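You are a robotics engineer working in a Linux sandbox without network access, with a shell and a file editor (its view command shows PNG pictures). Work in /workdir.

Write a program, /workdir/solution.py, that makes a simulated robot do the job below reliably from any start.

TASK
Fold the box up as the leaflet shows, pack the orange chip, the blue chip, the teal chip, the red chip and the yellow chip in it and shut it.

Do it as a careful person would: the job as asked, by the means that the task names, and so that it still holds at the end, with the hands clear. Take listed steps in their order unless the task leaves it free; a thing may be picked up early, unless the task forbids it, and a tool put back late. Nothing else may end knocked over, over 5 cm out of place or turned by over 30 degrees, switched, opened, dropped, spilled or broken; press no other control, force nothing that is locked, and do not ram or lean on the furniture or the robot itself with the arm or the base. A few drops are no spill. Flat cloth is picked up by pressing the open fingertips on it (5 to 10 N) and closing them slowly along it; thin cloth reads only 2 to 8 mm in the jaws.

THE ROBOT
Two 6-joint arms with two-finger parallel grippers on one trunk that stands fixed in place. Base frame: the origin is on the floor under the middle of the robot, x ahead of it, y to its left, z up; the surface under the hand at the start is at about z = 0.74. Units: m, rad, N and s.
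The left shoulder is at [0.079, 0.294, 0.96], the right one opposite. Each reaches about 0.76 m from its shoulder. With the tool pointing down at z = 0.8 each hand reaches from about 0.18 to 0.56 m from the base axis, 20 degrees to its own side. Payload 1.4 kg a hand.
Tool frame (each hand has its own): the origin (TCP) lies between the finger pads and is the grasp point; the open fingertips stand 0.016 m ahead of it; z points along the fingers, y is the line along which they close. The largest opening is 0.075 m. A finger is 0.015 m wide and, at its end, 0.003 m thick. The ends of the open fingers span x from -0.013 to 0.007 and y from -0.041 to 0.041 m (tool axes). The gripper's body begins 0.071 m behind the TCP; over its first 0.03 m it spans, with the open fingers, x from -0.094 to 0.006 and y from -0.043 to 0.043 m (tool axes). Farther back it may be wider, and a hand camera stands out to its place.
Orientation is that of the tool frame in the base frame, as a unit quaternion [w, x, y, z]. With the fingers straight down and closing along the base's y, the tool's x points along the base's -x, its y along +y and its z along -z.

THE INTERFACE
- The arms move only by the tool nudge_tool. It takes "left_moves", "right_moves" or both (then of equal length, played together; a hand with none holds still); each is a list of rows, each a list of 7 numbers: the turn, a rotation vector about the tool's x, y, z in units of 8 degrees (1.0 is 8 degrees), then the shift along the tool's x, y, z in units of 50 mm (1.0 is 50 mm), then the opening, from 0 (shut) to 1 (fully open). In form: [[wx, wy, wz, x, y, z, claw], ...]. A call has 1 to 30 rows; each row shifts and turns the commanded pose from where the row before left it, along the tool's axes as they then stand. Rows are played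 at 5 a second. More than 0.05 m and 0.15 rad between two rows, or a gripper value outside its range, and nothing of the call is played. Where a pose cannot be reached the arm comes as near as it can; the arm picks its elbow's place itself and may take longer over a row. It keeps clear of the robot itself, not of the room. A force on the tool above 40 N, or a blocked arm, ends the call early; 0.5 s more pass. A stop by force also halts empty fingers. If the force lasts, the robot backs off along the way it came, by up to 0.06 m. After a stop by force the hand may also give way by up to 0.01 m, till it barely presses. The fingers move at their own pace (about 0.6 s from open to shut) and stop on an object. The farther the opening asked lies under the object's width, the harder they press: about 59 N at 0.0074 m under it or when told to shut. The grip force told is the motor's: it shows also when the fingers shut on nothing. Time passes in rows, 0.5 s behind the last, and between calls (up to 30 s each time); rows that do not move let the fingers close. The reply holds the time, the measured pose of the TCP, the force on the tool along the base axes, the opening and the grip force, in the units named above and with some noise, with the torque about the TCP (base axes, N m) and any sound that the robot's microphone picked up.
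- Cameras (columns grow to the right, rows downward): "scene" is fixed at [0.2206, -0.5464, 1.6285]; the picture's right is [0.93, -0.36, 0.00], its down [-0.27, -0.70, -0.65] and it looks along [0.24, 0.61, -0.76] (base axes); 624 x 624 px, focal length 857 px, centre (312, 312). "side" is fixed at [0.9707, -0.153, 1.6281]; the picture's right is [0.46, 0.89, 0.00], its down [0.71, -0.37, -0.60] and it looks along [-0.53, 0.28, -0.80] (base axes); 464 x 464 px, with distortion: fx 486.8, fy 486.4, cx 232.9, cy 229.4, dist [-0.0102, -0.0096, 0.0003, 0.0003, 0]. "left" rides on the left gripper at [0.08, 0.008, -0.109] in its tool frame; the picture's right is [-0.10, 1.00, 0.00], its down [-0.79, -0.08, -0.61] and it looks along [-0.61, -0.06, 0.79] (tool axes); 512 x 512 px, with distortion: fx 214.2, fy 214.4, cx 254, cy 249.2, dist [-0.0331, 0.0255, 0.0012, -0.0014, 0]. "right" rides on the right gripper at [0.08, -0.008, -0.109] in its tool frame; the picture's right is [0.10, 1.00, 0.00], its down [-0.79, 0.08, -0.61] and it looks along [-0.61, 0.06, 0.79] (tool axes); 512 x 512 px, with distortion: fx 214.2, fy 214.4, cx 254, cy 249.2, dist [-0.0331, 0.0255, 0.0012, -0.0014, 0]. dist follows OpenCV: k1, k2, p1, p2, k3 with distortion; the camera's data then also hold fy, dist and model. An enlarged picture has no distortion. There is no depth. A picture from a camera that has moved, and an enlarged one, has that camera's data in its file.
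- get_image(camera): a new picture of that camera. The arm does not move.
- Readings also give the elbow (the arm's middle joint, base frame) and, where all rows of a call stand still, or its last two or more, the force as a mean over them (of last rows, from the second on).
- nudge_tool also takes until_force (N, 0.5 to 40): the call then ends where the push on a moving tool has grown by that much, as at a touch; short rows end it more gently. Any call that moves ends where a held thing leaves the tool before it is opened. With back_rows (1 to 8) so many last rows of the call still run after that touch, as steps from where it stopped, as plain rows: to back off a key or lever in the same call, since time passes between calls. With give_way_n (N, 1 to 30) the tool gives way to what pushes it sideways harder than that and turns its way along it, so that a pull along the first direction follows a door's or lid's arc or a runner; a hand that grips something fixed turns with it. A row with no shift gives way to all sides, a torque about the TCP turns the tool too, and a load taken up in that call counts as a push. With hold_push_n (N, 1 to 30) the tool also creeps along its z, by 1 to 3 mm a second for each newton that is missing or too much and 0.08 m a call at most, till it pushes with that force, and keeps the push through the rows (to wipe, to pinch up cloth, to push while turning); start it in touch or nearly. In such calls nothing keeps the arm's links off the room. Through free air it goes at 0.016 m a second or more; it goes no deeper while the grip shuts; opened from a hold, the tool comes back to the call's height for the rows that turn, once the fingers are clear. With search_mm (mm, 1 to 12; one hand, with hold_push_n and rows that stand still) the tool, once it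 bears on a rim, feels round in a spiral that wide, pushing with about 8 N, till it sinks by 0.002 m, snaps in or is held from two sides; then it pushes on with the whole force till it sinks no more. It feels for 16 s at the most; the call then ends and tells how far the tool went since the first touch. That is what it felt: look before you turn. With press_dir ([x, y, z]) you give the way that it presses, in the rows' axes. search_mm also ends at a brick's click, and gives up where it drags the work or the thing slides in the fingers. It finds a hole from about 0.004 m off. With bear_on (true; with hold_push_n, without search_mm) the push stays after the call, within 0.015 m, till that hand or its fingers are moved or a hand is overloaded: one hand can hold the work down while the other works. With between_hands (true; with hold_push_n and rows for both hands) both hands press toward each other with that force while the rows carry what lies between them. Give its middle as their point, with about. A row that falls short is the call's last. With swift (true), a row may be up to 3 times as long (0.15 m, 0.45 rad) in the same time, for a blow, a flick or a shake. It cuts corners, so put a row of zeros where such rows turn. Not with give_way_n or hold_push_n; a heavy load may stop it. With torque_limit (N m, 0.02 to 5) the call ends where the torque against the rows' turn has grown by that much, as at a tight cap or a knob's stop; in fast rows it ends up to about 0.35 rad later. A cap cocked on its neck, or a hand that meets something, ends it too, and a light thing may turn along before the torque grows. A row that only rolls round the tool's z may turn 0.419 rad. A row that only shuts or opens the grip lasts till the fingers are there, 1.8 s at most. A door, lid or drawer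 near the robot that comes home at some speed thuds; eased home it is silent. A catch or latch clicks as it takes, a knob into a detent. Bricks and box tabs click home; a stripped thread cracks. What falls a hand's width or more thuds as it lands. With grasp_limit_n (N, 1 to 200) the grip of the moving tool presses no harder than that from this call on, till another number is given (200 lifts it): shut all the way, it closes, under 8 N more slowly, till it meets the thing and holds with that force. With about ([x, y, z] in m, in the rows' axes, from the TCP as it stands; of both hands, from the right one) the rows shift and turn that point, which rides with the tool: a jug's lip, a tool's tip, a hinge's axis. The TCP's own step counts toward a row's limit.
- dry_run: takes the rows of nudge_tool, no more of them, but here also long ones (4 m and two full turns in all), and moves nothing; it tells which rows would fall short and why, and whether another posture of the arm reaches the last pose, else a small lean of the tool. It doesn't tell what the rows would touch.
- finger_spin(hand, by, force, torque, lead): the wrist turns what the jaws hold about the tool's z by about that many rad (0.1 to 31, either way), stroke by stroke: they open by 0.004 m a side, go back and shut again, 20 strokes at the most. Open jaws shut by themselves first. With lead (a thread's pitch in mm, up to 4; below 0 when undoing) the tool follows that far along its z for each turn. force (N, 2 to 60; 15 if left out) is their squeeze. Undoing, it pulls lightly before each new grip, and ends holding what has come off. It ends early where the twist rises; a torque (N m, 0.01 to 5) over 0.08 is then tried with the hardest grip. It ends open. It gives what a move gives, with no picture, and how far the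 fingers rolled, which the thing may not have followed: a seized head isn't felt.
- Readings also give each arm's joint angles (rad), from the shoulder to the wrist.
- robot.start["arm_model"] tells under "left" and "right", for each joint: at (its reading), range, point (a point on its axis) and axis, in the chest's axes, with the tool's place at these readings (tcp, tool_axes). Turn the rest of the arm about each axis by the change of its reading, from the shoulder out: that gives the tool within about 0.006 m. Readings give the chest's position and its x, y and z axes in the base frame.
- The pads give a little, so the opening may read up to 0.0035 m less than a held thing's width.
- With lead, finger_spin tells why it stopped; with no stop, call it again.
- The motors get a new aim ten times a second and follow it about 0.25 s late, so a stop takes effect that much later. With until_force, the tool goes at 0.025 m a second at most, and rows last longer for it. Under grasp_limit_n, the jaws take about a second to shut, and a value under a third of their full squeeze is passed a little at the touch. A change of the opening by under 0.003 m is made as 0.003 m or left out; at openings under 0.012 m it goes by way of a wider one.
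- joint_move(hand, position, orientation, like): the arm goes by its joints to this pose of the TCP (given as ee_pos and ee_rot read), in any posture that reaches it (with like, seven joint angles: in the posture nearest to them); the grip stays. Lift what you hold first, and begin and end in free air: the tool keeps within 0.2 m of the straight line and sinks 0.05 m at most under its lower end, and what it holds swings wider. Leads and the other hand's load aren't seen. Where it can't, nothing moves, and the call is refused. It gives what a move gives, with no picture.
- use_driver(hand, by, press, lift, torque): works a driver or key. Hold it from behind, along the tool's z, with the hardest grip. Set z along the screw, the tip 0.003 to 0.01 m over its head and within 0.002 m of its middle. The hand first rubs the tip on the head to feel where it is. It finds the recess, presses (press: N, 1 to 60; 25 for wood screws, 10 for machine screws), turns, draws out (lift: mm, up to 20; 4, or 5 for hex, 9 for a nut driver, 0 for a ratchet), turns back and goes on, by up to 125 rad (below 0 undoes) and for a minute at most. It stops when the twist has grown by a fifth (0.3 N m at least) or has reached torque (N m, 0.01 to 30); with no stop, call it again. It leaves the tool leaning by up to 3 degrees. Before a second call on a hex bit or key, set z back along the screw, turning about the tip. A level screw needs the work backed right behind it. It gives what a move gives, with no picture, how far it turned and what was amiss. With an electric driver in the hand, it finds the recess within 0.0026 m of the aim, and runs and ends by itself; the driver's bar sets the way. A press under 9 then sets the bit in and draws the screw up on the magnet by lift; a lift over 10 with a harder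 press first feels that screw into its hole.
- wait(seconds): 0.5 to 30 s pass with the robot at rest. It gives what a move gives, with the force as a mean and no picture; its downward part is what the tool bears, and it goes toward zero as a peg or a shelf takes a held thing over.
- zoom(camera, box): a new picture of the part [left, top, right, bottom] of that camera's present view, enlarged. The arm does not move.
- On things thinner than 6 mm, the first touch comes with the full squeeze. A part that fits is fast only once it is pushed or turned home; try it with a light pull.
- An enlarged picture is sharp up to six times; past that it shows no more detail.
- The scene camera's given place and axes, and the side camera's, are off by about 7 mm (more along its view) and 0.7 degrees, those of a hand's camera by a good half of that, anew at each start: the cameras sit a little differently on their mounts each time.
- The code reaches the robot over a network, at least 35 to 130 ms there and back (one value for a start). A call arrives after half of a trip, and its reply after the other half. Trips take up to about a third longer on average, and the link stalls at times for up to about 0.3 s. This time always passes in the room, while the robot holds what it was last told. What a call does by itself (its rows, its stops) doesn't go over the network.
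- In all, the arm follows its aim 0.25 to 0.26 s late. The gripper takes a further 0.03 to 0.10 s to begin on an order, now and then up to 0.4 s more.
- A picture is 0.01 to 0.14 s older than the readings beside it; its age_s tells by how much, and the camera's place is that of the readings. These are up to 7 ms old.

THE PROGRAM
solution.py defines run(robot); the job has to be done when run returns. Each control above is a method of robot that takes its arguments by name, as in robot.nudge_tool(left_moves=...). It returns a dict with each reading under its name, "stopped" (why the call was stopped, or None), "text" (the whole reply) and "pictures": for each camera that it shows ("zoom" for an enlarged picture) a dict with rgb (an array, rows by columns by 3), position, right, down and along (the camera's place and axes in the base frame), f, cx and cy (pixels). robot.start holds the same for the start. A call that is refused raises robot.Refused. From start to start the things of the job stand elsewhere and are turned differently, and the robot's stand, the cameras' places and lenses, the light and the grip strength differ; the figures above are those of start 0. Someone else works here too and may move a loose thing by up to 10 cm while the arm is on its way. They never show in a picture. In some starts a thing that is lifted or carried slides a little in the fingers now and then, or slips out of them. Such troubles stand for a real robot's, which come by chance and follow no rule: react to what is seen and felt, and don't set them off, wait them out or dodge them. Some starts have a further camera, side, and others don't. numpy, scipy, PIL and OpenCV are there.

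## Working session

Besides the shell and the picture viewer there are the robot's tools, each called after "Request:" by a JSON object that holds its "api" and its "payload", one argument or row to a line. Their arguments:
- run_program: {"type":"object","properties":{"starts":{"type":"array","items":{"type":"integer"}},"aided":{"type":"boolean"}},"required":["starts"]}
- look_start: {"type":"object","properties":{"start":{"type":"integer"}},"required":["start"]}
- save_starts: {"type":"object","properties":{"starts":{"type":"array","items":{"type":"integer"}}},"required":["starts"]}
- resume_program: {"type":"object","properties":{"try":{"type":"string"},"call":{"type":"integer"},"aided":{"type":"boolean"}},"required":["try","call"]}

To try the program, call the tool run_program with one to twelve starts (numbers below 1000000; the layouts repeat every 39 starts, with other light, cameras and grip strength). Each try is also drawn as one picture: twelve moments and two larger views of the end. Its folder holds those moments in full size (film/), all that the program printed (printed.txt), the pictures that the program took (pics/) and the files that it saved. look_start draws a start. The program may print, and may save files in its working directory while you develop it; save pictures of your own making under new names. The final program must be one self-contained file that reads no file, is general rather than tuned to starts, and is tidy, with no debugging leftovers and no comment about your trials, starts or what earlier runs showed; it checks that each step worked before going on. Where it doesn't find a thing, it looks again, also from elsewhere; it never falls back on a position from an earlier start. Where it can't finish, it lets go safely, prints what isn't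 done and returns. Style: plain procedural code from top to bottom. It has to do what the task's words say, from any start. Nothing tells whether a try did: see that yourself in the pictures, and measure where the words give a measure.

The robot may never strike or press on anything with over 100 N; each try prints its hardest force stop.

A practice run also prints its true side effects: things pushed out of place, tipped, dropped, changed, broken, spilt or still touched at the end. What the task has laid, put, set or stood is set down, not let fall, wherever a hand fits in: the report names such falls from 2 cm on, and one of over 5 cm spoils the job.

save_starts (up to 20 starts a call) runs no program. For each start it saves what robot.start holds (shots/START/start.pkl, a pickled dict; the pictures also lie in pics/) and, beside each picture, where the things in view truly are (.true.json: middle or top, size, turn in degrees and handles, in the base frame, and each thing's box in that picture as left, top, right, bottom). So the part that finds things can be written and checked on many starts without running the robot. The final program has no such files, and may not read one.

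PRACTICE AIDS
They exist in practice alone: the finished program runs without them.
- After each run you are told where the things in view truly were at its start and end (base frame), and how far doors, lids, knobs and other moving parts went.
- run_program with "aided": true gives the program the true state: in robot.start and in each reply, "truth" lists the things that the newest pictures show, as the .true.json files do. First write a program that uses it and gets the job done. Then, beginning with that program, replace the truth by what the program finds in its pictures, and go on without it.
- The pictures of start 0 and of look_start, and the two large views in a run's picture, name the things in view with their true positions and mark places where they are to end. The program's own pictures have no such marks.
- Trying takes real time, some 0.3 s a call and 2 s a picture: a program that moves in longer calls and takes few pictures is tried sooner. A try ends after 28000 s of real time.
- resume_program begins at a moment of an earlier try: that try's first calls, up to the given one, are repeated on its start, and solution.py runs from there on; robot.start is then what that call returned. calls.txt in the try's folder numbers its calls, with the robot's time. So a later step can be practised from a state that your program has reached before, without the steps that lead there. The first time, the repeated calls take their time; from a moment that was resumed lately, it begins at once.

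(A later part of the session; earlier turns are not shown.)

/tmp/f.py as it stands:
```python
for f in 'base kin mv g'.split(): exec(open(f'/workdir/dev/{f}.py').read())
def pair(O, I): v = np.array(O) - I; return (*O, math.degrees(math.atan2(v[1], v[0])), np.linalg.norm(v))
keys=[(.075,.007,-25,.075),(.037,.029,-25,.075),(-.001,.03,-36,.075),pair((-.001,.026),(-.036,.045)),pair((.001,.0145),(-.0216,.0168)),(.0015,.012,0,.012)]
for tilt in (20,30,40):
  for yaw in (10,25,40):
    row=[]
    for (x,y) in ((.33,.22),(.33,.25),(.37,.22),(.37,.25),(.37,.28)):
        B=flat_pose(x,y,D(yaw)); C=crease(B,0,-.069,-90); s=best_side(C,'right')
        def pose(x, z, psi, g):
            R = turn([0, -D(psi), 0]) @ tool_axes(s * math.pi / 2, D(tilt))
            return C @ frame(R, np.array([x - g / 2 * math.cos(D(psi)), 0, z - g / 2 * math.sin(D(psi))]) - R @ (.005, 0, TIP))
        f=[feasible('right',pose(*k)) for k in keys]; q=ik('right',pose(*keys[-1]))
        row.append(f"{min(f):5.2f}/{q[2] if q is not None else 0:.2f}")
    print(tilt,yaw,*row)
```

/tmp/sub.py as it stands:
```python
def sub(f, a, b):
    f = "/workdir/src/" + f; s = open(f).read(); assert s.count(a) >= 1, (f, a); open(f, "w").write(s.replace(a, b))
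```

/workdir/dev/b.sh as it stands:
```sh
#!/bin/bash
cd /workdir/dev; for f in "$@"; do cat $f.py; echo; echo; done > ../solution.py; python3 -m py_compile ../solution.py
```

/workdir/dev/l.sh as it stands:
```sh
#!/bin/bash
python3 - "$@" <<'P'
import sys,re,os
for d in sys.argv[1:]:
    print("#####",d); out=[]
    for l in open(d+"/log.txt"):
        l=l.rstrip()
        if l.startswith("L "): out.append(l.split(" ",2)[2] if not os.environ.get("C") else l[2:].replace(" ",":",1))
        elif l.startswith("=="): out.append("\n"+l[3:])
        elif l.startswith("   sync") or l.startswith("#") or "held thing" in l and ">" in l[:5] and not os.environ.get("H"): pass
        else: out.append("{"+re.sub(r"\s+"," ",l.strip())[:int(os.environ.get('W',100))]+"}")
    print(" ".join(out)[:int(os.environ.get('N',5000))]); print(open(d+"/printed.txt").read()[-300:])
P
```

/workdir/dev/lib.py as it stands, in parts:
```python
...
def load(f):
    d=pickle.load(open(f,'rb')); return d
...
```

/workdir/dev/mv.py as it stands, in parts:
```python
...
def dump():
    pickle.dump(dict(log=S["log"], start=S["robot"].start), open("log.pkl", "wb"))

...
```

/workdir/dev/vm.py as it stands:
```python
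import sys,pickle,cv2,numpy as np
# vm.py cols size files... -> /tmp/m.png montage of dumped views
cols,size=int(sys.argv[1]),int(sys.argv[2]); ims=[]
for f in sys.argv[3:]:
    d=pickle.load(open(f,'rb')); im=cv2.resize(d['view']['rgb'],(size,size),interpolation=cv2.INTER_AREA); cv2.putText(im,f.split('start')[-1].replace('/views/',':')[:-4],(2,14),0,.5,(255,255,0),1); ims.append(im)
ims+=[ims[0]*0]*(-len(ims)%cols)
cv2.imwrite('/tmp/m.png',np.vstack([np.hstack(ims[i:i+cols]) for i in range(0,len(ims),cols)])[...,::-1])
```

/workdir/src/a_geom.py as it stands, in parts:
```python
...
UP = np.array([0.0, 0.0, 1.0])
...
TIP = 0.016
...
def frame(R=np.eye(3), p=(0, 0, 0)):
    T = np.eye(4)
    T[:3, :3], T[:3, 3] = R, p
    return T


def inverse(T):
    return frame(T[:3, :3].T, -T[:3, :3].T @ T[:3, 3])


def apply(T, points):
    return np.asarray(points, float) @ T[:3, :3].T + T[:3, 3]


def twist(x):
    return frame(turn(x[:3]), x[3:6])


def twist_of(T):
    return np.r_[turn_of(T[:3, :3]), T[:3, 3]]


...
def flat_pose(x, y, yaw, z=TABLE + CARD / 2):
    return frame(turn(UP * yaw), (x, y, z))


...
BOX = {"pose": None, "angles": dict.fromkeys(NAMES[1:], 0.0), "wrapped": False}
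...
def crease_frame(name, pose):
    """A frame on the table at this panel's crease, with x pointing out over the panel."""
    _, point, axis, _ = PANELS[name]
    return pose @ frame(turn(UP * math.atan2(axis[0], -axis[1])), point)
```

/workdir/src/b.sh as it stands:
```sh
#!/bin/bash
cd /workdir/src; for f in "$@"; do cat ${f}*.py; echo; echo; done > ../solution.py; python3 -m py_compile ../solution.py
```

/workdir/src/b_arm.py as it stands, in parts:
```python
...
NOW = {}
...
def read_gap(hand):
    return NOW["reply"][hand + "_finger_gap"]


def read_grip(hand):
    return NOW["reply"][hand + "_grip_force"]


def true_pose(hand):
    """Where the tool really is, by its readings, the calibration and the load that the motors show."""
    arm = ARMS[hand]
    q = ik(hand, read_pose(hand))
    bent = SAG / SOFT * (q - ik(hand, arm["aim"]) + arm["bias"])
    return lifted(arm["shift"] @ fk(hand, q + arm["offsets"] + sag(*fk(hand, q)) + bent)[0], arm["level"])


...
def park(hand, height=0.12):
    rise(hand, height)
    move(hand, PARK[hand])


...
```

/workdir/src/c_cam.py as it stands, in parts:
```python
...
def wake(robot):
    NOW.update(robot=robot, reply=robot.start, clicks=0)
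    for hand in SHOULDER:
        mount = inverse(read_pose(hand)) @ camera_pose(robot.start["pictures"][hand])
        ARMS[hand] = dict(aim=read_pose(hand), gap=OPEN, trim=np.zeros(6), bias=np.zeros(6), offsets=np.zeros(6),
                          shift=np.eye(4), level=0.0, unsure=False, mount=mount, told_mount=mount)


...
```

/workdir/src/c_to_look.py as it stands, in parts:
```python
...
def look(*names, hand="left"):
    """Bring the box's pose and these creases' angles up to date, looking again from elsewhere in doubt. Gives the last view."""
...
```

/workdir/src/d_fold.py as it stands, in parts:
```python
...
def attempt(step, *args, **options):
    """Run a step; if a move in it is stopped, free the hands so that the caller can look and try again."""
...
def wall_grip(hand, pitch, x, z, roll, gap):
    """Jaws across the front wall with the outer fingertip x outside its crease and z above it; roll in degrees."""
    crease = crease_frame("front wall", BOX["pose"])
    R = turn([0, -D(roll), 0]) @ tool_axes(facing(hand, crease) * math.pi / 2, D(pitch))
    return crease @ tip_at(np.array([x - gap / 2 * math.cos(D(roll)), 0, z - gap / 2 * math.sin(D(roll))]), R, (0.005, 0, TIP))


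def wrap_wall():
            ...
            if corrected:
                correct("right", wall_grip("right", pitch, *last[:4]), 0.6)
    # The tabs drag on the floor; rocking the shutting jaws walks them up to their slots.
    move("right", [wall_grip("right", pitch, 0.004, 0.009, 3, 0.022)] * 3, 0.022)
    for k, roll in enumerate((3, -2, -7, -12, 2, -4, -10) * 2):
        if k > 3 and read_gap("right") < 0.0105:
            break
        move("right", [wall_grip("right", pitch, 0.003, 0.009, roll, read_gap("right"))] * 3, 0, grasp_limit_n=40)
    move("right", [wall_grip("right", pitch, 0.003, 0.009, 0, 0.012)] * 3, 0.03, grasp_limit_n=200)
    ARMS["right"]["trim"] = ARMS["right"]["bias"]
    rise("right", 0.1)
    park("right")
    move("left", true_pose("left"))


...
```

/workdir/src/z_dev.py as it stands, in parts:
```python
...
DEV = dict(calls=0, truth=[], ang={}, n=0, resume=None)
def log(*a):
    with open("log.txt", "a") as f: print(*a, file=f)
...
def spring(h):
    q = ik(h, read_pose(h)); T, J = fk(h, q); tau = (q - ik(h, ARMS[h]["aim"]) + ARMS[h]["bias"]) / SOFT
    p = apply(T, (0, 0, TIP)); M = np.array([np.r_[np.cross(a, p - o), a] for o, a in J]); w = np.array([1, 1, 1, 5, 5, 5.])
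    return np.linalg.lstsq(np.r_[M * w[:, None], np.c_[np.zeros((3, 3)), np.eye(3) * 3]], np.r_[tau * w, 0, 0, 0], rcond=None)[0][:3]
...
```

```bash
cd /workdir/runs; for s in 57 61 64 65 58 59 60 62 63 67 68 53; do echo -n "$s: "; N=12000 C=1 ../dev/l.sh 112_start$s | grep -a "^fold_front" | sed 's/^.*r+(wt[^)]*)//' | cut -c1-560; done
```

```text
57:  465:carry() 470:(fw-2) 527:wrap_wall(fw53 wt73/54 iw39/61 mv2,-12 err1,-3,-1) 537:carry() 541:(fw52) 596:wrap_wall(fw49 wt75/53 iw46/64) 600:(fw52) 655:wrap_wall(fw53 wt70/52 iw46/64) 659:(fw52) 714:wrap_wall(fw49 wt75/52 iw46/64) 718:(fw52) 774:wrap_wall(fw49 wt75/52 iw46/64) 778:(fw52) 833:wrap_wall(fw49 wt73/52 iw47/64) 837:(fw52) 894:wrap_wall(fw49 wt75/51 iw46/64) {ERR Stuck('the front wall does not stay wrapped') [('fold_front_wall', 1567)]}
61:  482:carry() 487:(fw0) 545:wrap_wall(fw50 wt75/62 iw46/54) 549:(fw52) 604:wrap_wall(fw50 wt75/59 iw46/56) 608:(fw52) 663:wrap_wall(fw54 wt69/59 iw46/57) 667:(fw52) 722:wrap_wall(fw54 wt71/59 iw47/57) 732:carry() 736:(fw52) 791:wrap_wall(fw53 wt70/59 iw47/57) 795:(fw53) 850:wrap_wall(fw54 wt69/59 iw46/57) 854:(fw53) 909:wrap_wall(fw53 wt72/59 iw46/57) {ERR Stuck('the front wall does not stay wrapped') [('fold_front_wall', 1567)]}
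64:  497:carry() 502:(fw-1) 564:wrap_wall(fw53 wt73/62 iw48/54 mv0,-12) 568:(fw54) 623:wrap_wall(fw53 wt72/60 iw47/54) 627:(fw54) 682:wrap_wall(fw59/53 wt66/59 iw45/55 mv-1,-8 err0,-4,-0) 692:carry() 696:(fw52) 751:wrap_wall(fw55 wt68/59 iw46/55) 755:(fw53) 810:wrap_wall(fw56 wt65/59 iw47/55) 814:(fw53 err3,1,-0) 869:wrap_wall(fw53 wt72/60 iw46/55) 873:(fw53) 928:wrap_wall(fw53 wt71/59 iw47/55) {ERR Stuck('the front wall does not stay wrapped') [('fold_front_wall', 1567)]}
65:  432:carry(mv1,9) 436:(fw2) {BLOCKED view_from_above the left camera finds no place to look from [472]} {BLOCKED view_from_above the left camera finds no place to look from [472]} {BLOCKED view_from_above the left camera finds no place to look from [472]} {ERR Stuck('the box is not to be seen') [('fold_front_wall', 1563), ('look', 1664), ('look', 948)]}
58:  484:carry() 489:(fw0) 554:wrap_wall(fw92 wt88/70 iw96/108 err2,-3,-0)** {> 560 heard: click, click} 566:seat_tabs(fw91 wt82 iw96) 
59:  552:carry() 556:(fw-2 err4,2,-0) {> 604 heard: click, click} 618:wrap_wall(fw81/89 wt82 iw96 mv2,-13 err3,-7,0)* 
60:  486:carry() 491:(fw1) 552:wrap_wall(fw53 wt74/61 iw44/55) 559:(fw53)* {> 603 heard: click, click} 614:wrap_wall(fw92 wt81 iw96) 
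62:  466:carry() 471:(fw0 err3,1,1) {BLOCKED wrap_wall the right cannot reach [0.39 0.27 0.88] [1291, 389]} 534:wrap_wall(fw93 wt79/71 iw96/104 mv-1,-8 err1,-5,-0)* 548:seat_tabs(fw53 wt73/60 iw46/56 mv13,-22) 558:carry() 562:(fw52) 617:wrap_wall(fw52 wt72/59 iw45/55 mv-1,-11) 621:(fw54) 678:wrap_wall(fw90 wt81/70 iw96/108) {> 685 heard: click, click} 691:seat_tabs(fw90 wt81 iw97) 
63:  467:carry() 472:(fw2) 534:wrap_wall(fw90 wt79/70 iw96/106 mv-1,-6) {> 542 heard: click, click} 548:seat_tabs(fw90 wt82 iw96) 
67:  473:carry(mv4,-5) 478:(fw0) 538:wrap_wall(fw91 wt83/70 iw96/107 mv-0,-7)* {> 544 heard: click, click} 550:seat_tabs(fw91 wt81 iw96) 
68:  428:carry() 433:(fw2) 487:wrap_wall(fw89 wt81/70 iw96/108) {> 494 heard: click, click} 500:seat_tabs(fw91 wt82 iw96) 
53:  558:carry(mv1,8) 563:(fw1) {> 613 heard: click, click} 624:wrap_wall(fw90 wt82 iw96 mv2,-7) 
```

```bash
cd /workdir/runs; cat > ../dev/wraps.py <<'P'
import pickle,glob,sys,numpy as np,math,re
sys.path.insert(0,'/workdir'); import solution as S
for d in sorted(sum([glob.glob(f'/workdir/runs/{r}_start*') for r in sys.argv[1:]],[])):
    L=[l.split() for l in open(d+'/log.txt') if l.startswith('L ')]; out=[]; t=open(d+'/log.txt').read()
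    for k,l in enumerate(L[:-1]):
        if l[2].startswith('(fw') and len(out)<2:
            e=[]
            for c in (L[k-1][1],l[1]):
                s=pickle.load(open(f'{d}/state_{int(c):04d}.pkl','rb')); e.append(S.inverse(s['DEV']['pose'])@s['DEV']['gauge']@s['BOX']['pose']@S.frame(p=(0,-.069,0)))
            s2=pickle.load(open(f'{d}/state_{int(L[k+1][1]):04d}.pkl','rb')); a=s2['DEV']['ang']
            out.append(f"L{e[0][0,3]*1e3:.0f},{e[0][1,3]*1e3+69:.1f} R{e[1][0,3]*1e3:.0f},{e[1][1,3]*1e3+69:.1f} n{int(L[k+1][1])-int(l[1])} lv{s2['ARMS']['right']['level']*1e3:.1f} -> {a['front wall']:.0f},{a['wall top']:.0f},{a['inner wall']:.0f}")
    print(d[-11:],' | '.join(out))
P
python3 ../dev/wraps.py 099 109 112; grep -a "sync" 112_start61/log.txt | sed -n '24,34p'
```

```text
099_start39 
099_start40 L2,0.6 R2,2.9 n64 lv-3.5 -> 90,70,107
099_start41 L-0,-1.8 R-2,-0.1 n58 lv-2.3 -> 90,70,107
099_start46 L0,-1.7 R2,1.8 n60 lv-3.4 -> 90,70,108
099_start49 L3,2.1 R0,2.1 n59 lv-2.0 -> 90,70,107
099_start50 L0,-2.3 R2,1.8 n61 lv-1.0 -> 90,70,108
099_start53 L-1,-1.3 R1,2.3 n60 lv-1.6 -> 90,70,107
099_start66 L1,3.0 R2,-1.2 n61 lv-3.1 -> 89,83,96
109_start43 L2,1.4 R4,3.7 n59 lv-1.6 -> 90,70,107
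109_start44 L1,-0.5 R2,-0.6 n57 lv-1.0 -> 90,70,108
109_start45 L1,0.3 R3,3.6 n62 lv0.0 -> 90,70,107
109_start47 L1,0.2 R1,2.8 n50 lv-4.4 -> 53,70,9 | L2,-1.1 R2,0.1 n54 lv-7.0 -> 90,70,107
109_start48 L0,-0.2 R2,1.4 n59 lv-2.1 -> 90,70,108
109_start51 L0,2.7 R1,1.9 n65 lv-2.6 -> 90,70,107
109_start52 L1,-1.1 R3,2.6 n60 lv-2.4 -> 90,70,107
109_start54 
109_start55 L1,2.0 R2,3.4 n62 lv-3.2 -> 90,70,107 | L5,-0.7 R5,1.9 n56 lv-3.2 -> 90,70,107
109_start56 L1,-0.5 R3,0.6 n67 lv-2.7 -> 89,81,98
109_start62 L1,-1.1 R9,0.4 n64 lv-7.0 -> 52,62,54 | L1,-3.6 R11,7.8 n58 lv-7.0 -> 53,59,55
109_start78 L-1,0.7 R1,-2.4 n59 lv-1.4 -> 89,81,98
112_start53 L1,1.1 R2,2.0 n61 lv-1.3 -> 89,83,96
112_start57 L1,-0.9 R2,0.5 n57 lv-2.0 -> 52,54,61 | L1,0.7 R2,-0.1 n55 lv-7.0 -> 53,53,64
112_start58 L1,0.8 R1,3.1 n65 lv-1.1 -> 90,70,108
112_start59 L0,0.8 R2,3.8 n54 lv-2.9 -> 0,58,-2 | L1,1.2 R3,2.2 n62 lv-0.9 -> 89,82,96
112_start60 L0,-0.2 R-0,1.4 n61 lv-1.3 -> 53,61,55 | L0,-1.2 R-0,-0.7 n55 lv-7.0 -> 89,81,98
112_start61 L1,-1.0 R2,0.7 n58 lv-1.9 -> 52,62,54 | L1,0.4 R2,0.7 n55 lv-7.0 -> 52,59,56
112_start62 L1,-1.4 R4,0.7 n63 lv-6.9 -> 89,71,104 | L2,0.8 R4,1.3 n55 lv-7.0 -> 53,59,55
112_start63 L-1,0.2 R2,2.3 n62 lv-2.0 -> 90,70,106
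112_start64 L1,-0.6 R2,2.6 n62 lv-1.8 -> 54,62,54 | L0,-1.5 R2,2.2 n55 lv-7.0 -> 53,60,54
112_start65 
112_start67 L-0,-0.6 R3,-1.4 n60 lv-1.5 -> 90,70,107
112_start68 L-1,1.1 R2,0.9 n54 lv-1.5 -> 90,70,108
   sync 445 left was off [ 0.9 -0.6  0.6 -1.8 -3.1  3.3] 
   sync 456 left was off [ 1.1 -0.4  0.7 -2.6 -2.2  3.6] 
   sync 469 left was off [ 0.8 -0.5  0.5 -2.9 -3.1  4.3] 
   sync 484 right was off [0. 0. 0. 0. 0. 0.] 
   sync 536 right was off [-0.7 -0.4 -0.   0.2  3.1  5.1] 
   sync 542 left was off [-0.3 -1.6  1.5 -5.7  2.6  3.6] 
   sync 595 right was off [-1.2 -1.1  0.4 -3.9  5.2  2.7] 
   sync 601 left was off [ 0.6 -1.7  1.2 -6.   0.3  2.9] 
   sync 654 right was off [-1.2 -0.7  0.2 -1.9  4.9  4.2] 
   sync 660 left was off [-0.2 -1.7  1.2 -6.7  1.1  2.1] 
   sync 713 right was off [-1.2 -0.6  0.3 -2.2  4.5  4.3] 
```

```bash
cd /workdir/src; cat > x1.py <<'E'
_move = move
def move(hand, *a, **k):
    try: return _move(hand, *a, **k)
    finally:
        f = sys._getframe(1)
        if f.f_code.co_name in ("wrap_wall", "rise") and hand == "right" and DEV.get("peek", 1):
            C = crease_frame("front wall", DEV["pose"]); T = inverse(C) @ DEV["gauge"] @ true_pose("right"); g = read_gap("right")
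            tips = sorted((apply(T, (.005, k * g / 2, TIP)) * 1000 for k in (1, -1)), key=lambda p: p[0])
            log(f.f_code.co_name[0] + str(f.f_lineno - f.f_code.co_firstlineno), f.f_locals.get("k"), "I", tips[0][::2].round(), "O", tips[1][::2].round(), "F", (C[:3, :3].T @ spring("right")).round()[::2], "G", round(read_grip("right")), f"g{g*1000:.1f}",
                *[round(DEV["ang"].get(n)) for n in ("front wall", "wall top", "inner wall")], "box", (1000 * (inverse(BOX["pose"]) @ inverse(DEV["gauge"]) @ DEV["pose"])[:2, 3]).round(), DEV["tilt"] or "")
def run(robot):
    wake(robot); DEV["step"] = DEV["resume"]
    s = pickle.load(open("/workdir/runs/112_start61/state_0482.pkl", "rb")); by_left = s["BOX"]["pose"]
    apart = twist_of(inverse(BOX["pose"]) @ by_left); BOX["pose"] = BOX["pose"] @ twist(apart / 2)
    attempt(wrap_wall); park("right"); look("front wall", "wall top", "inner wall")
E
./b.sh a_ b_ c_ d_ e_ z_ x1
```

```text
(no output)
```

Request:
{"api": "resume_program", "payload": {
  "try": "112_start61",
  "call": 487,
  "aided": true
}}

```text
start 61: the program ran to its end; ended at 1070 s after 59 calls; force stops 1, the hardest at 40 N; side effects: none; picture: runs/113_start61/film.png
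truly, at the start (base frame, m): box middle [0.437, 0.172, 0.741], turned -66.0 degrees; orange chip middle [0.663, -0.286, 0.757], turned 66.0 degrees; box inside top [0.438, 0.173, 0.743], turned -66.0 degrees; blue chip middle [0.664, -0.186, 0.757], turned 61.0 degrees; teal chip middle [0.585, -0.246, 0.757], turned 63.0 degrees; red chip middle [0.586, -0.146, 0.757], turned 67.0 degrees; yellow chip middle [0.506, -0.207, 0.757], turned 60.0 degrees; box inner wall middle [0.306, 0.114, 0.741], turned to 0.0 degrees (shut 90.0, open 0.0); box wall top middle [0.329, 0.124, 0.741], turned to -0.0 degrees (shut 90.0, open 0.0); box front wall middle [0.353, 0.135, 0.741], turned to -0.0 degrees (shut 90.0, open 0.0); box right front ear middle [0.399, 0.025, 0.741], turned to -0.0 degrees (shut 90.0, open 0.0); box left front ear middle [0.302, 0.242, 0.741], turned to -0.0 degrees (shut 90.0, open 0.0); box right side middle [0.485, 0.063, 0.741], turned to 0.0 degrees (shut 90.0, open 0.0); box left side middle [0.388, 0.281, 0.741], turned to 0.0 degrees (shut 90.0, open 0.0); box back wall middle [0.52, 0.21, 0.741], turned to -0.0 degrees (shut 90.0, open 0.0); box right back ear middle [0.568, 0.101, 0.741], turned to 0.0 degrees (shut 90.0, open 0.0)
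truly, at the end (base frame, m): box middle [0.342, 0.234, 0.741], turned 21.0 degrees; orange chip middle [0.663, -0.286, 0.757], turned 66.0 degrees; box inside top [0.341, 0.236, 0.743], turned 21.0 degrees; blue chip middle [0.664, -0.186, 0.757], turned 61.0 degrees; teal chip middle [0.585, -0.246, 0.757], turned 63.0 degrees; red chip middle [0.586, -0.146, 0.757], turned 67.0 degrees; yellow chip middle [0.506, -0.207, 0.757], turned 60.0 degrees; box wall top middle [0.366, 0.172, 0.788], turned to 70.3 degrees (shut 90.0, open 0.0); box inner wall middle [0.364, 0.176, 0.767], turned to 107.1 degrees (shut 90.0, open 0.0); box front wall middle [0.367, 0.169, 0.764], turned to 89.6 degrees (shut 90.0, open 0.0); box left front ear middle [0.302, 0.148, 0.765], turned to 89.6 degrees (shut 90.0, open 0.0); box left side middle [0.251, 0.199, 0.764], turned to 88.3 degrees (shut 90.0, open 0.0); box left back ear middle [0.25, 0.272, 0.765], turned to 83.8 degrees (shut 90.0, open 0.0); box right front ear middle [0.43, 0.197, 0.765], turned to 89.6 degrees (shut 90.0, open 0.0); box right back ear middle [0.385, 0.324, 0.765], turned to 84.1 degrees (shut 90.0, open 0.0); box right side middle [0.433, 0.269, 0.764], turned to 88.3 degrees (shut 90.0, open 0.0)
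truly, parts that move: box inner wall turns from 90 (shut) to 0 (open) degrees: 0 at the start, -1.3 to 108.4 on the way, 107.1 at the end; box wall top turns from 90 (shut) to 0 (open) degrees: -0 at the start, -0.1 to 115.8 on the way, 70.3 at the end; box front wall turns from 90 (shut) to 0 (open) degrees: -0 at the start, -0.3 to 90.6 on the way, 89.6 at the end; box right front ear turns from 90 (shut) to 0 (open) degrees: -0 at the start, -12.2 to 137.6 on the way, 89.6 at the end; box left front ear turns from 90 (shut) to 0 (open) degrees: -0 at the start, -14.2 to 137.8 on the way, 89.6 at the end; box right side turns from 90 (shut) to 0 (open) degrees: 0 at the start, 0 to 140.3 on the way, 88.3 at the end; box left side turns from 90 (shut) to 0 (open) degrees: 0 at the start, 0 to 140.8 on the way, 88.3 at the end; box back wall turns from 90 (shut) to 0 (open) degrees: -0 at the start, -0.3 to 0.2 on the way, 0.1 at the end
```

```bash
cd /workdir/runs; d=$(ls | tail -1); echo $d; cut -c1-150 $d/log.txt | sed 's/\.\]/]/g; s/\. / /g; s/  */ /g'
```

```text
113_start61
resume dt 0.0
w31 0 I [-13 34] O [55 2] F [-0 -0] G 0 g74.9 0 68 1 box [-1 -2] 
w31 1 I [-24 36] O [44 5] F [9 4] G 0 g74.9 0 93 1 box [-1 -2] 
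w31 2 I [-29 47] O [39 17] F [ 5 -6] G 0 g74.9 15 96 1 box [-1 -2] 
w31 3 I [-39 60] O [29 29] F [ 6 -3] G 0 g74.9 34 98 1 box [-1 -2] 
w31 4 I [-9 41] O [59 9] F [-1 -3] G 0 g74.9 17 68 1 box [-1 -2] 
w31 5 I [-0 40] O [53 3] F [ 0 -1] G 0 g65.0 16 68 1 box [-1 -2] 
w31 6 I [-13 43] O [39 4] F [3 2] G 0 g65.0 16 68 1 box [-1 -2] 
w31 7 I [-15 50] O [35 7] F [ 4 -0] G 1 g65.5 24 68 1 box [-1 -2] 
w31 7 I [-20 65] O [24 17] F [ 6 -1] G 2 g65.5 43 68 1 box [-1 -2] 
w31 8 I [-19 67] O [23 17] F [ 6 -2] G 2 g65.5 44 68 1 box [-1 -2] 
w31 8 I [-24 76] O [15 23] F [ 4 -4] G 3 g65.8 62 68 1 box [-1 -2] 
w31 9 I [-27 80] O [11 26] F [ 4 -4] G 2 g65.5 69 68 1 box [-1 -2] 
w31 9 I [-29 81] O [ 8 27] F [ 4 -3] G 2 g65.5 74 67 1 box [-1 -2] 
w31 10 I [-29 82] O [ 3 31] F [ 2 -3] G 2 g60.2 84 63 1 box [-1 -2] 
w31 10 I [-27 79] O [ 1 33] F [ 2 -2] G 1 g53.8 88 62 1 box [-1 -2] 
w31 10 I [-25 75] O [ 0 34] F [ 2 -0] G 0 g48.0 89 61 1 box [-1 -2] 
w31 11 I [-26 62] O [ 2 27] F [ 1 -1] G 0 g45.1 85 62 1 box [-1 -2] 
w31 11 I [-29 55] O [ 2 26] F [-2 -2] G 1 g42.2 84 76 3 box [-1 -2] 
w31 11 I [-30 51] O [ 4 27] F [-2 -1] G 0 g42.0 84 81 3 box [-1 -2] 
w31 11 I [-28 47] O [ 6 30] F [0 4] G 0 g39.1 81 89 4 box [-1 -2] 
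w31 12 I [-28 42] O [ 5 28] F [0 4] G 0 g36.2 82 96 5 box [-1 -2] 
w31 12 I [-29 40] O [ 4 29] F [2 8] G 5 g34.3 82 94 13 box [-1 -2] 
w31 12 I [-28 36] O [ 4 28] F [ 3 11] G 9 g32.9 83 90 22 box [-1 -2] 
w31 13 I [-24 26] O [ 3 20] F [1 7] G 2 g27.4 88 97 37 box [-1 -2] 
 > 522 stopped in row 3 (right hand): the held thing left the tool; the commanded pose is now the measured one
w31 13 I [-21 21] O [ 4 18] F [0 5] G 4 g24.5 88 98 46 box [-1 -2] 
 > 525 stopped in row 3 (right hand): the held thing left the tool; the commanded pose is now the measured one
w31 13 I [-18 17] O [ 3 15] F [-0 4] G 3 g21.8 88 98 55 box [-1 -2] 
w37 13 I [-20 13] O [ 2 14] F [1 5] G 6 g22.3 89 98 60 box [-1 -2] 
w41 0 I [-20 13] O [ 0 14] F [1 6] G 30 g19.9 91 88 71 box [-1 -2] 
w41 1 I [-13 14] O [ 3 14] F [1 5] G 29 g15.4 89 79 87 box [-1 -2] 
w41 2 I [-9 15] O [ 3 14] F [1 5] G 28 g12.0 89 72 101 box [-1 -2] 
w41 3 I [-9 16] O [ 3 14] F [0 4] G 36 g12.5 89 71 102 box [-1 -2] 
w41 4 I [-13 13] O [-1 13] F [1 5] G 32 g11.8 91 69 104 box [-2 -3] 
w41 5 I [-8 14] O [ 1 14] F [-0 2] G 31 g9.1 90 72 108 box [-2 -3] 
w42 6 I [-20 8] O [10 8] F [-0 0] G 0 g30.0 90 70 108 box [-2 -3] 
r7 None I [-23 94] O [ 7 94] F [-2 -6] G 0 g30.0 90 70 108 box [-2 -3] 
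 sync 537 right was off [-0.4 -0.4 0.1 -1.8 2.2 5.1] 
r7 None I [-22 113] O [ 8 113] F [-1 -3] G 0 g30.0 90 70 108 box [-2 -3] 
 sync 543 left was off [-0 -1.6 1.7 -5.8 0.2 3.2] 
L 546 wrap_wall(fw90 wt81/70 iw96/107)
# 546 [0.35 0.23] 20 fw=90 wt=81 iw=96 rs=89 rfe=90 rbe=84 ls=89 lfe=90 lbe=83 | true iw=107 wt=70 fw=90 rfe=90 lfe=90 rs=88 ls=88 rbe=84 lbe=84
```

```bash
cd /workdir/runs; for s in 57 61 64 60 65 58 59 62 63 67 68 53; do echo -n "$s: "; grep -a -B1 -A0 "^L [0-9]* (fw" 112_start$s/log.txt | head -1 | grep -a -o "wt=[0-9]*" | tr '\n' ' '; grep -a -A1 "^L [0-9]* (fw" 112_start$s/log.txt | sed -n 2p | grep -a -o "wt=[0-9]*" | tr '\n' ' '; echo; done; cd ../src; cat > /tmp/e.py <<'E'
exec(open('/tmp/sub.py').read())
sub('d_fold.py', '''    move("right", [wall_grip("right", pitch, 0.003, 0.009, 0, 0.012)] * 3, 0.03, grasp_limit_n=200)
''', '''    # A push down drives the tabs into the slots, so that the wall stays when the jaws open.
    T = wall_grip("right", pitch, 0.003, 0.012, 0, 0.009)
    for force in (6, 11, 16, 20, 24):
        if NOW["clicks"] < 2:
            move("right", [T] * 3, 0, (force * UP, (0.005, 0, TIP)), grasp_limit_n=25)
    move("right", [T] * 2, 0, (4 * UP, (0.005, 0, TIP)))
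    move("right", [T] * 3, 0.03, grasp_limit_n=200)
''')
E
python3 /tmp/e.py; sed -i 's/            log(f.f_code.co_name\[0\]/            if f.f_lineno - f.f_code.co_firstlineno != 31: log(f.f_code.co_name[0]/' x1.py; ./b.sh a_ b_ c_ d_ e_ z_ x1; cat > ../dev/q.sh <<'E'
cd /workdir/runs; d=$(ls | tail -1); echo $d; grep -a -v "^#\|sync\|held thing" $d/log.txt | cut -c1-150 | sed 's/\.\]/]/g; s/\. / /g; s/  */ /g' | head -${1:-60}
E
chmod +x ../dev/q.sh
```

```text
57: wt=69 wt=56 
61: wt=70 wt=68 
64: wt=74 wt=71 
60: wt=69 wt=70 
65: wt=71 wt=70 wt=71 wt=70 
58: wt=69 wt=67 
59: wt=72 wt=73 
62: wt=71 wt=70 
63: wt=65 wt=65 
67: wt=68 wt=68 
68: wt=67 wt=70 
53: wt=73 wt=74 
```

Request:
{"api": "resume_program", "payload": {
  "try": "112_start61",
  "call": 487,
  "aided": true
}}

```text
start 61: the program ran to its end; ended at 1072 s after 63 calls; force stops 0; side effects: none; picture: runs/114_start61/film.png
truly, at the start (base frame, m): box middle [0.437, 0.172, 0.741], turned -66.0 degrees; orange chip middle [0.663, -0.286, 0.757], turned 66.0 degrees; box inside top [0.438, 0.173, 0.743], turned -66.0 degrees; blue chip middle [0.664, -0.186, 0.757], turned 61.0 degrees; teal chip middle [0.585, -0.246, 0.757], turned 63.0 degrees; red chip middle [0.586, -0.146, 0.757], turned 67.0 degrees; yellow chip middle [0.506, -0.207, 0.757], turned 60.0 degrees; box inner wall middle [0.306, 0.114, 0.741], turned to 0.0 degrees (shut 90.0, open 0.0); box wall top middle [0.329, 0.124, 0.741], turned to -0.0 degrees (shut 90.0, open 0.0); box front wall middle [0.353, 0.135, 0.741], turned to -0.0 degrees (shut 90.0, open 0.0); box right front ear middle [0.399, 0.025, 0.741], turned to -0.0 degrees (shut 90.0, open 0.0); box left front ear middle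 [0.302, 0.242, 0.741], turned to -0.0 degrees (shut 90.0, open 0.0); box right side middle [0.485, 0.063, 0.741], turned to 0.0 degrees (shut 90.0, open 0.0); box left side middle [0.388, 0.281, 0.741], turned to 0.0 degrees (shut 90.0, open 0.0); box back wall middle [0.52, 0.21, 0.741], turned to -0.0 degrees (shut 90.0, open 0.0); box right back ear middle [0.568, 0.101, 0.741], turned to 0.0 degrees (shut 90.0, open 0.0)
truly, at the end (base frame, m): box middle [0.343, 0.232, 0.741], turned 21.0 degrees; orange chip middle [0.663, -0.286, 0.757], turned 66.0 degrees; box inside top [0.342, 0.234, 0.743], turned 21.0 degrees; blue chip middle [0.664, -0.186, 0.757], turned 61.0 degrees; teal chip middle [0.585, -0.246, 0.757], turned 63.0 degrees; red chip middle [0.586, -0.146, 0.757], turned 67.0 degrees; yellow chip middle [0.506, -0.207, 0.757], turned 60.0 degrees; box wall top middle [0.367, 0.171, 0.787], turned to 79.9 degrees (shut 90.0, open 0.0); box inner wall middle [0.365, 0.174, 0.766], turned to 99.0 degrees (shut 90.0, open 0.0); box front wall middle [0.368, 0.168, 0.764], turned to 89.4 degrees (shut 90.0, open 0.0); box left back ear middle [0.251, 0.27, 0.764], turned to 83.8 degrees (shut 90.0, open 0.0); box left front ear middle [0.303, 0.146, 0.765], turned to 89.6 degrees (shut 90.0, open 0.0); box left side middle [0.252, 0.197, 0.764], turned to 88.8 degrees (shut 90.0, open 0.0); box right back ear middle [0.385, 0.322, 0.764], turned to 84.1 degrees (shut 90.0, open 0.0); box right front ear middle [0.43, 0.196, 0.765], turned to 89.6 degrees (shut 90.0, open 0.0); box right side middle [0.433, 0.267, 0.764], turned to 88.8 degrees (shut 90.0, open 0.0)
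truly, parts that move: box inner wall turns from 90 (shut) to 0 (open) degrees: 0 at the start, 0 to 109.4 on the way, 99 at the end; box wall top turns from 90 (shut) to 0 (open) degrees: -0 at the start, -0 to 98.1 on the way, 79.9 at the end; box front wall turns from 90 (shut) to 0 (open) degrees: -0 at the start, -0 to 92.1 on the way, 89.4 at the end; box right front ear turns from 90 (shut) to 0 (open) degrees: -0 at the start, -0 to 107.4 on the way, 89.6 at the end; box left front ear turns from 90 (shut) to 0 (open) degrees: -0 at the start, -0 to 103.7 on the way, 89.6 at the end; box right side turns from 90 (shut) to 0 (open) degrees: 0 at the start, 0 to 88.8 on the way, 88.8 at the end; box left side turns from 90 (shut) to 0 (open) degrees: 0 at the start, 0 to 90.1 on the way, 88.8 at the end; box back wall turns from 90 (shut) to 0 (open) degrees: -0 at the start, -0.2 to 0.2 on the way, 0 at the end
```

```bash
/workdir/dev/q.sh
```

```text
114_start61
resume dt 0.0
w37 13 I [-20 12] O [ 2 13] F [0 5] G 8 g22.6 89 98 60 box [-2 -3] 
w41 0 I [-20 13] O [ 0 14] F [1 6] G 29 g20.4 91 88 72 box [-2 -3] 
w41 1 I [-13 14] O [ 2 14] F [1 5] G 29 g15.6 90 77 89 box [-2 -3] 
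w41 2 I [-10 15] O [ 2 14] F [1 5] G 31 g12.2 89 73 99 box [-2 -3] 
w41 3 I [-10 15] O [ 3 12] F [0 4] G 33 g12.5 89 72 102 box [-2 -3] 
w41 4 I [-12 12] O [-1 13] F [1 5] G 28 g11.8 91 69 105 box [-2 -3] 
w41 5 I [-7 13] O [ 2 12] F [-0 3] G 28 g9.1 90 71 109 box [-2 -3] 
w46 6 I [-8 13] O [ 1 13] F [-0 6] G 28 g8.9 90 74 107 box [-2 -3] 
w46 6 I [-8 11] O [ 1 12] F [-1 11] G 28 g8.9 90 75 106 box [-2 -3] 
 > 537 heard: click, click
w46 6 I [-6 9] O [3 9] F [-1 15] G 28 g9.1 90 80 101 box [-2 -3] 
w47 6 I [-7 11] O [ 2 11] F [-1 3] G 28 g8.9 90 80 101 box [-2 -3] 
w48 6 I [-16 10] O [14 11] F [-0 -1] G 0 g30.0 89 80 99 box [-2 -3] 
r7 None I [-22 95] O [ 8 95] F [-2 -6] G 0 g30.0 89 80 99 box [-2 -3] 
r7 None I [-21 112] O [ 9 112] F [-1 -4] G 0 g30.0 89 80 99 box [-2 -3] 
L 550 wrap_wall(fw90 wt82 iw96)
```

```bash
cd /workdir/runs; tail -12 112_start65/log.txt | cut -c1-200; sed -n '484,499p' 112_start65/calls.txt | awk '{printf "%s:%s:%s ",$1,$2,substr($4,1,2)}'; echo; ls 112_start65/views | tail -3; grep -a -A30 "== ready" 112_start60/log.txt | grep -av "sync\|^#" | cut -c1-200; echo; grep -a -A60 "== ready" 112_start62/log.txt | grep -av "sync" | cut -c1-130
```

```text
# 432 [0.343 0.244] 22 wt=71 rs=83 rfe=78 rbe=82 ls=85 lfe=84 lbe=89 | true wt=70 rfe=78 rs=83 lfe=84 ls=85 rbe=82 lbe=87
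L 436 (fw2)
# 436 [0.343 0.245] 21 fw=2 wt=71 rs=82 rfe=77 rbe=81 ls=85 lfe=83 lbe=88 | true wt=70 rfe=78 rs=83 lfe=84 ls=85 rbe=82 lbe=87
   > 471 stopped in row 3 (right hand): the held thing left the tool; the commanded pose is now the measured one
   > 474 stopped in row 3 (right hand): the held thing left the tool; the commanded pose is now the measured one
   sync 485 right was off [-1.  -0.5  0.3 -0.7  3.1  5.6] 
   sync 487 right was off [-1.6 -1.7  0.7 -8.   7.  -2. ] 
   sync 492 left was off [-0.1 -1.7  1.6 -5.8 -0.2  3.7] 
   BLOCKED view_from_above the left camera finds no place to look from [472]
   BLOCKED view_from_above the left camera finds no place to look from [472]
   BLOCKED view_from_above the left camera finds no place to look from [472]
   ERR Stuck('the box is not to be seen') [('fold_front_wall', 1563), ('look', 1664), ('look', 948)]
484:942.4:nu 485:943.3:jo 486:944.1:nu 487:945.0:jo 488:949.0:nu 489:950.0:nu 490:950.9:nu 491:952.1:nu 492:953.0:jo 493:953.1:dr 494:956.3:nu 495:956.5:zo 496:979.6:nu 497:980.5:nu 498:981.5:nu 499:984.7:nu 
0432.pkl
0436.pkl
0495.pkl
== ready_to_pack @816 t=1596 lv 0 -7
L 826 carry()
L 830 ()
== pack orange @830 t=1623 lv 0 -7
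    orange at 223,-143 e-3,-1,0
   ERR Stuck('the orange chip is out of reach') [('pack', 1391), ('attempt', 1730), ('attempt', 1064), ('traced', 1727)]

== ready_to_pack @912 t=1769 lv -2 -7
L 922 carry(tilt4)
# 922 [0.394 0.253] -12 fw=89 wt=84 iw=96 bw=28 flap=67 rs=89 rfe=90 rbe=84 rw=78 ls=89 lfe=90 lbe=83 lw=83 | true rfe=90 iw=98 wt
L 927 (mv-0,16 err2,16,0 tilt4)
# 927 [0.398 0.269] -12 fw=89 wt=84 iw=96 bw=30 flap=71 rs=89 rfe=90 rbe=96 rw=88 ls=89 lfe=90 lbe=97 lw=84 | true rfe=90 iw=98 wt
== pack orange @927 t=1798 lv -2 -7
    orange at 559,-56 e-4,-1,-2
L 948 put_chip(mv7,48 err5,3,-0)
# 948 [0.414 0.314] -17 fw=89 wt=84 iw=96 bw=34 flap=68 rs=89 rfe=90 rbe=82 rw=96 ls=89 lfe=90 lbe=83 lw=93 | true rfe=90 iw=98 wt
    orange in -44,-9,2 e3,1,0
== pack blue @948 t=1826 lv -2 -7
    blue at 582,40 e-5,-4,0
   BLOCKED put_chip the right cannot reach [0.46 0.32 0.81] [1380, 344]
L 964 put_chip()
# 964 [0.411 0.314] -17 fw=89 wt=84 iw=96 bw=34 flap=62 rs=89 rfe=90 rbe=81 rw=90 ls=89 lfe=90 lbe=82 lw=90 | true rfe=90 iw=98 wt
    blue none
    blue none
    blue none
    blue none
    blue none
    blue none
   BLOCKED view_from_above the right camera finds no place to look from [472]
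   ERR Stuck('the blue chip is not to be seen') [('pack', 1391), ('find_chip', 985)]
```

```bash
cd /workdir/runs; python3 - <<'P'
import pickle,glob,sys,numpy as np,math
last={}
for f in sorted(glob.glob('112_start62/views/*.pkl')):
    s=pickle.load(open(f,'rb')); out=[]
    for t in s['truth']:
        if t['name'].endswith('chip') or t['name']=='chip board':
            c=np.array(t['centre']); n=t['name']
            if n not in last or np.linalg.norm(c-last[n])>.003: out.append(f"{n.split()[0]}{(c*1000).round().astype(int).tolist()}y{t['yaw']:.0f}"); last[n]=c
    if out: print(f[-8:-4],*out, 'box',None if s['true_pose'] is None else s['true_pose'][:2,3].round(3))
P
N=12000 C=1 ../dev/l.sh 112_start62 | grep -a "^crease_lid\|^fold_back" | sed 's/r:Fals/-/g' | cut -c1-900; python3 ../dev/vm.py 4 300 112_start62/views/0{548,617,691,912,922,927,948,964}.pkl
```

```text
0004 orange[533, -23, 757]y70 blue[527, 77, 757]y65 teal[452, 11, 757]y67 red[446, 111, 757]y71 yellow[371, 44, 757]y64 chip[469, 52, 744]y67 box [0.495 0.35 ]
0317 orange[556, -46, 757]y60 blue[568, 54, 757]y55 teal[482, 3, 757]y57 red[495, 102, 757]y61 yellow[409, 51, 757]y53 box [0.393 0.374]
0860 orange[565, -52, 757]y53 blue[589, 46, 757]y48 teal[498, 5, 757]y50 red[522, 102, 757]y54 yellow[430, 61, 757]y47 box [0.387 0.261]
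0930 chip[527, 39, 744]y50 box [0.393 0.255]
0948 orange[368, 319, 751]y77 teal[360, 106, 748]y68 yellow[314, 124, 748]y68 box [0.41  0.314]
0964 blue[464, 187, 765]y41 red[396, 202, 748]y39 box [0.41  0.314]
crease_lid @691 t=1251 lv -2 -7 701:carry() 713:-(rw2) 724:-(rw8) 741:-(rw34)** 757:r+(rw74)* 770:r+(rw90) 780:carry() 794:-(lw4)* 805:-(lw4) 817:-(lw32) 833:r+(lw75) 850:r+(lw90)* 860:carry() 871:-(f8) 887:-(f34 mv-3,-6)* 900:r+(f62) 
fold_back_wall @900 t=1732 lv -2 -7 912:tip_back(bw27/34 mv9,-13 err1,-4,2 tilt4) 
```

View /tmp/m.png

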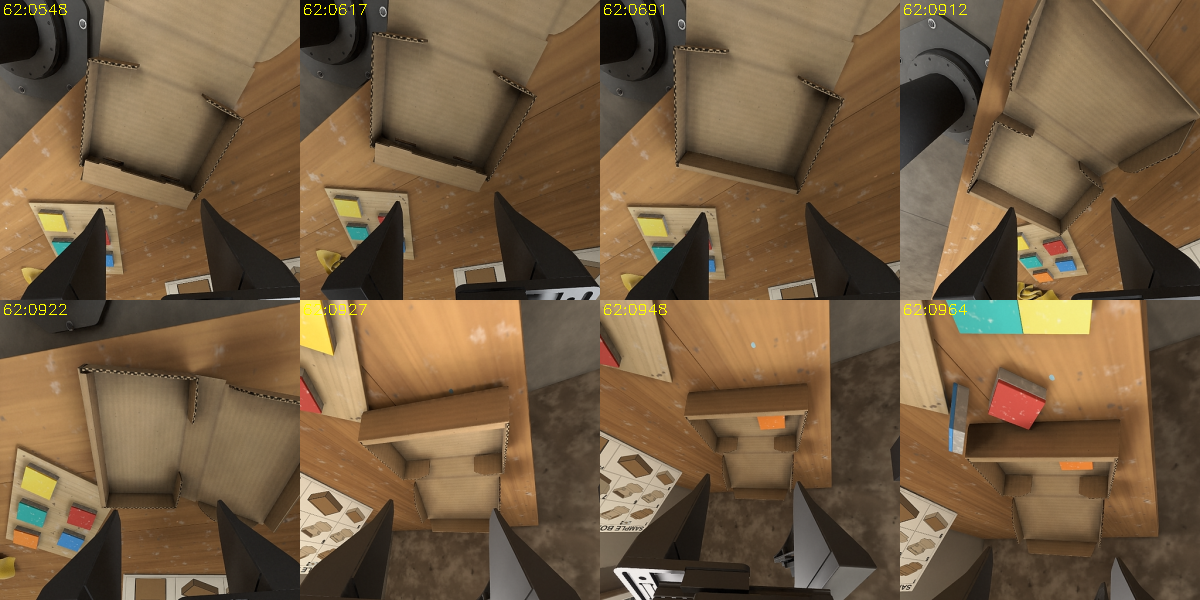

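```bash
cd /workdir; python3 - <<'P'
import pickle,glob,sys,numpy as np,math,json
sys.path.insert(0,'/workdir'); import solution as S
allc={}
for n in range(39):
    T={}
    for f in glob.glob(f'shots/{n}/pics/*.true.json'):
        j=json.load(open(f)); j=j if isinstance(j,list) else j.get('things',j)
        for t in j: T[t['name']]=t
    ch={k.split()[0]:(*t['centre'][:2],t['yaw']) for k,t in T.items() if k.endswith(' chip')}
    allc[n]=ch
    P=np.array(list(ch.values())); r=np.hypot(P[:,0]-.06,P[:,1]+.3)
    b=T.get('chip board'); top=None
    if b:
        c=S.apply(S.flat_pose(*b['centre'][:2],math.radians(b['yaw'])),[(sx*.09,sy*.13,0) for sx in(1,-1) for sy in (1,-1)]); top=c[c[:,1].argmax()][:2].round(2)
    if P[:,0].min()<.29 or r.max()>.58 or (top is not None and top[1]>.05): print(n,len(ch),'minx %.3f'%P[:,0].min(),'y %.2f'%P[P[:,0].argmin(),1],'r %.2f-%.2f'%(r.min(),r.max()),'top',top)
pickle.dump(allc,open('dev/chips.pkl','wb'))
P
cat src/c_see_chips.py | sed -n 1,200p | grep -n "def on_board" -A22
```

```text
2 5 minx 0.248 y -0.03 r 0.30-0.46 top None
10 5 minx 0.250 y -0.07 r 0.26-0.42 top [ 0.21 -0.02]
11 5 minx 0.418 y 0.00 r 0.47-0.63 top None
12 5 minx 0.257 y -0.19 r 0.23-0.39 top [ 0.22 -0.14]
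13 5 minx 0.402 y -0.04 r 0.42-0.58 top None
14 5 minx 0.272 y 0.01 r 0.37-0.53 top [0.47 0.12]
21 5 minx 0.225 y -0.14 r 0.23-0.38 top [ 0.44 -0.08]
22 5 minx 0.506 y -0.21 r 0.46-0.61 top None
23 5 minx 0.371 y 0.04 r 0.46-0.60 top None
26 5 minx 0.365 y -0.12 r 0.35-0.51 top [0.33 0.06]
27 5 minx 0.252 y -0.24 r 0.20-0.37 top [ 0.45 -0.09]
29 5 minx 0.279 y -0.14 r 0.27-0.43 top [ 0.49 -0.08]
30 5 minx 0.262 y -0.20 r 0.22-0.40 top [ 0.46 -0.09]
34 5 minx 0.278 y -0.01 r 0.32-0.48 top [0.24 0.04]
35 5 minx 0.437 y 0.02 r 0.49-0.65 top None
36 5 minx 0.240 y -0.15 r 0.23-0.39 top [ 0.45 -0.08]
37 5 minx 0.282 y -0.20 r 0.25-0.41 top [ 0.5  -0.14]
38 5 minx 0.243 y -0.15 r 0.24-0.40 top [ 0.22 -0.01]
15:def on_board(points):
16-    """The share of these points that lie over the chips' board."""
17-    return (abs(apply(inverse(BOARD["pose"]), points)[:, :2]) < BOARD_HALF).all(1).mean()
18-
19-
20-def bed(point):
21-    """The height of the underside of a chip that lies here."""
22-    if in_box(point):
23-        return TABLE + CARD
24-    return TABLE + BOARD_HEIGHT * min(1, 1.4 * on_board([point + (x, y, 0) for x in (-0.02, 0, 0.02) for y in (-0.02, 0, 0.02)]))
25-
26-
27-def colour_numbers(rgb):
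28-    """For each pixel the place in HUES of its colour, or -1. Bright light bleaches orange and yellow toward higher hues."""
29-    hue, saturation, value = cv2.split(cv2.cvtColor(rgb / 255, cv2.COLOR_RGB2HSV))
30-    hue = hue - 28 * (0.8 - saturation) * ((hue > 16) & (hue < 90))
31-    off = abs((hue[..., None] - np.float32(list(HUES.values())) + 180) % 360 - 180)
32-    nearest = off.argmin(2)
33-    least = np.where(value > 0.93, np.take((0.3, 0.28, 0.1, 0.2, 0.2), nearest), np.take((0.4, 0.54, 0.42, 0.3, 0.3), nearest))
34-    return np.where((off.min(2) < 20) & (saturation > least), nearest, -1)
35-
36-
37-def squares(view, plane, reach, yaws, step):
```

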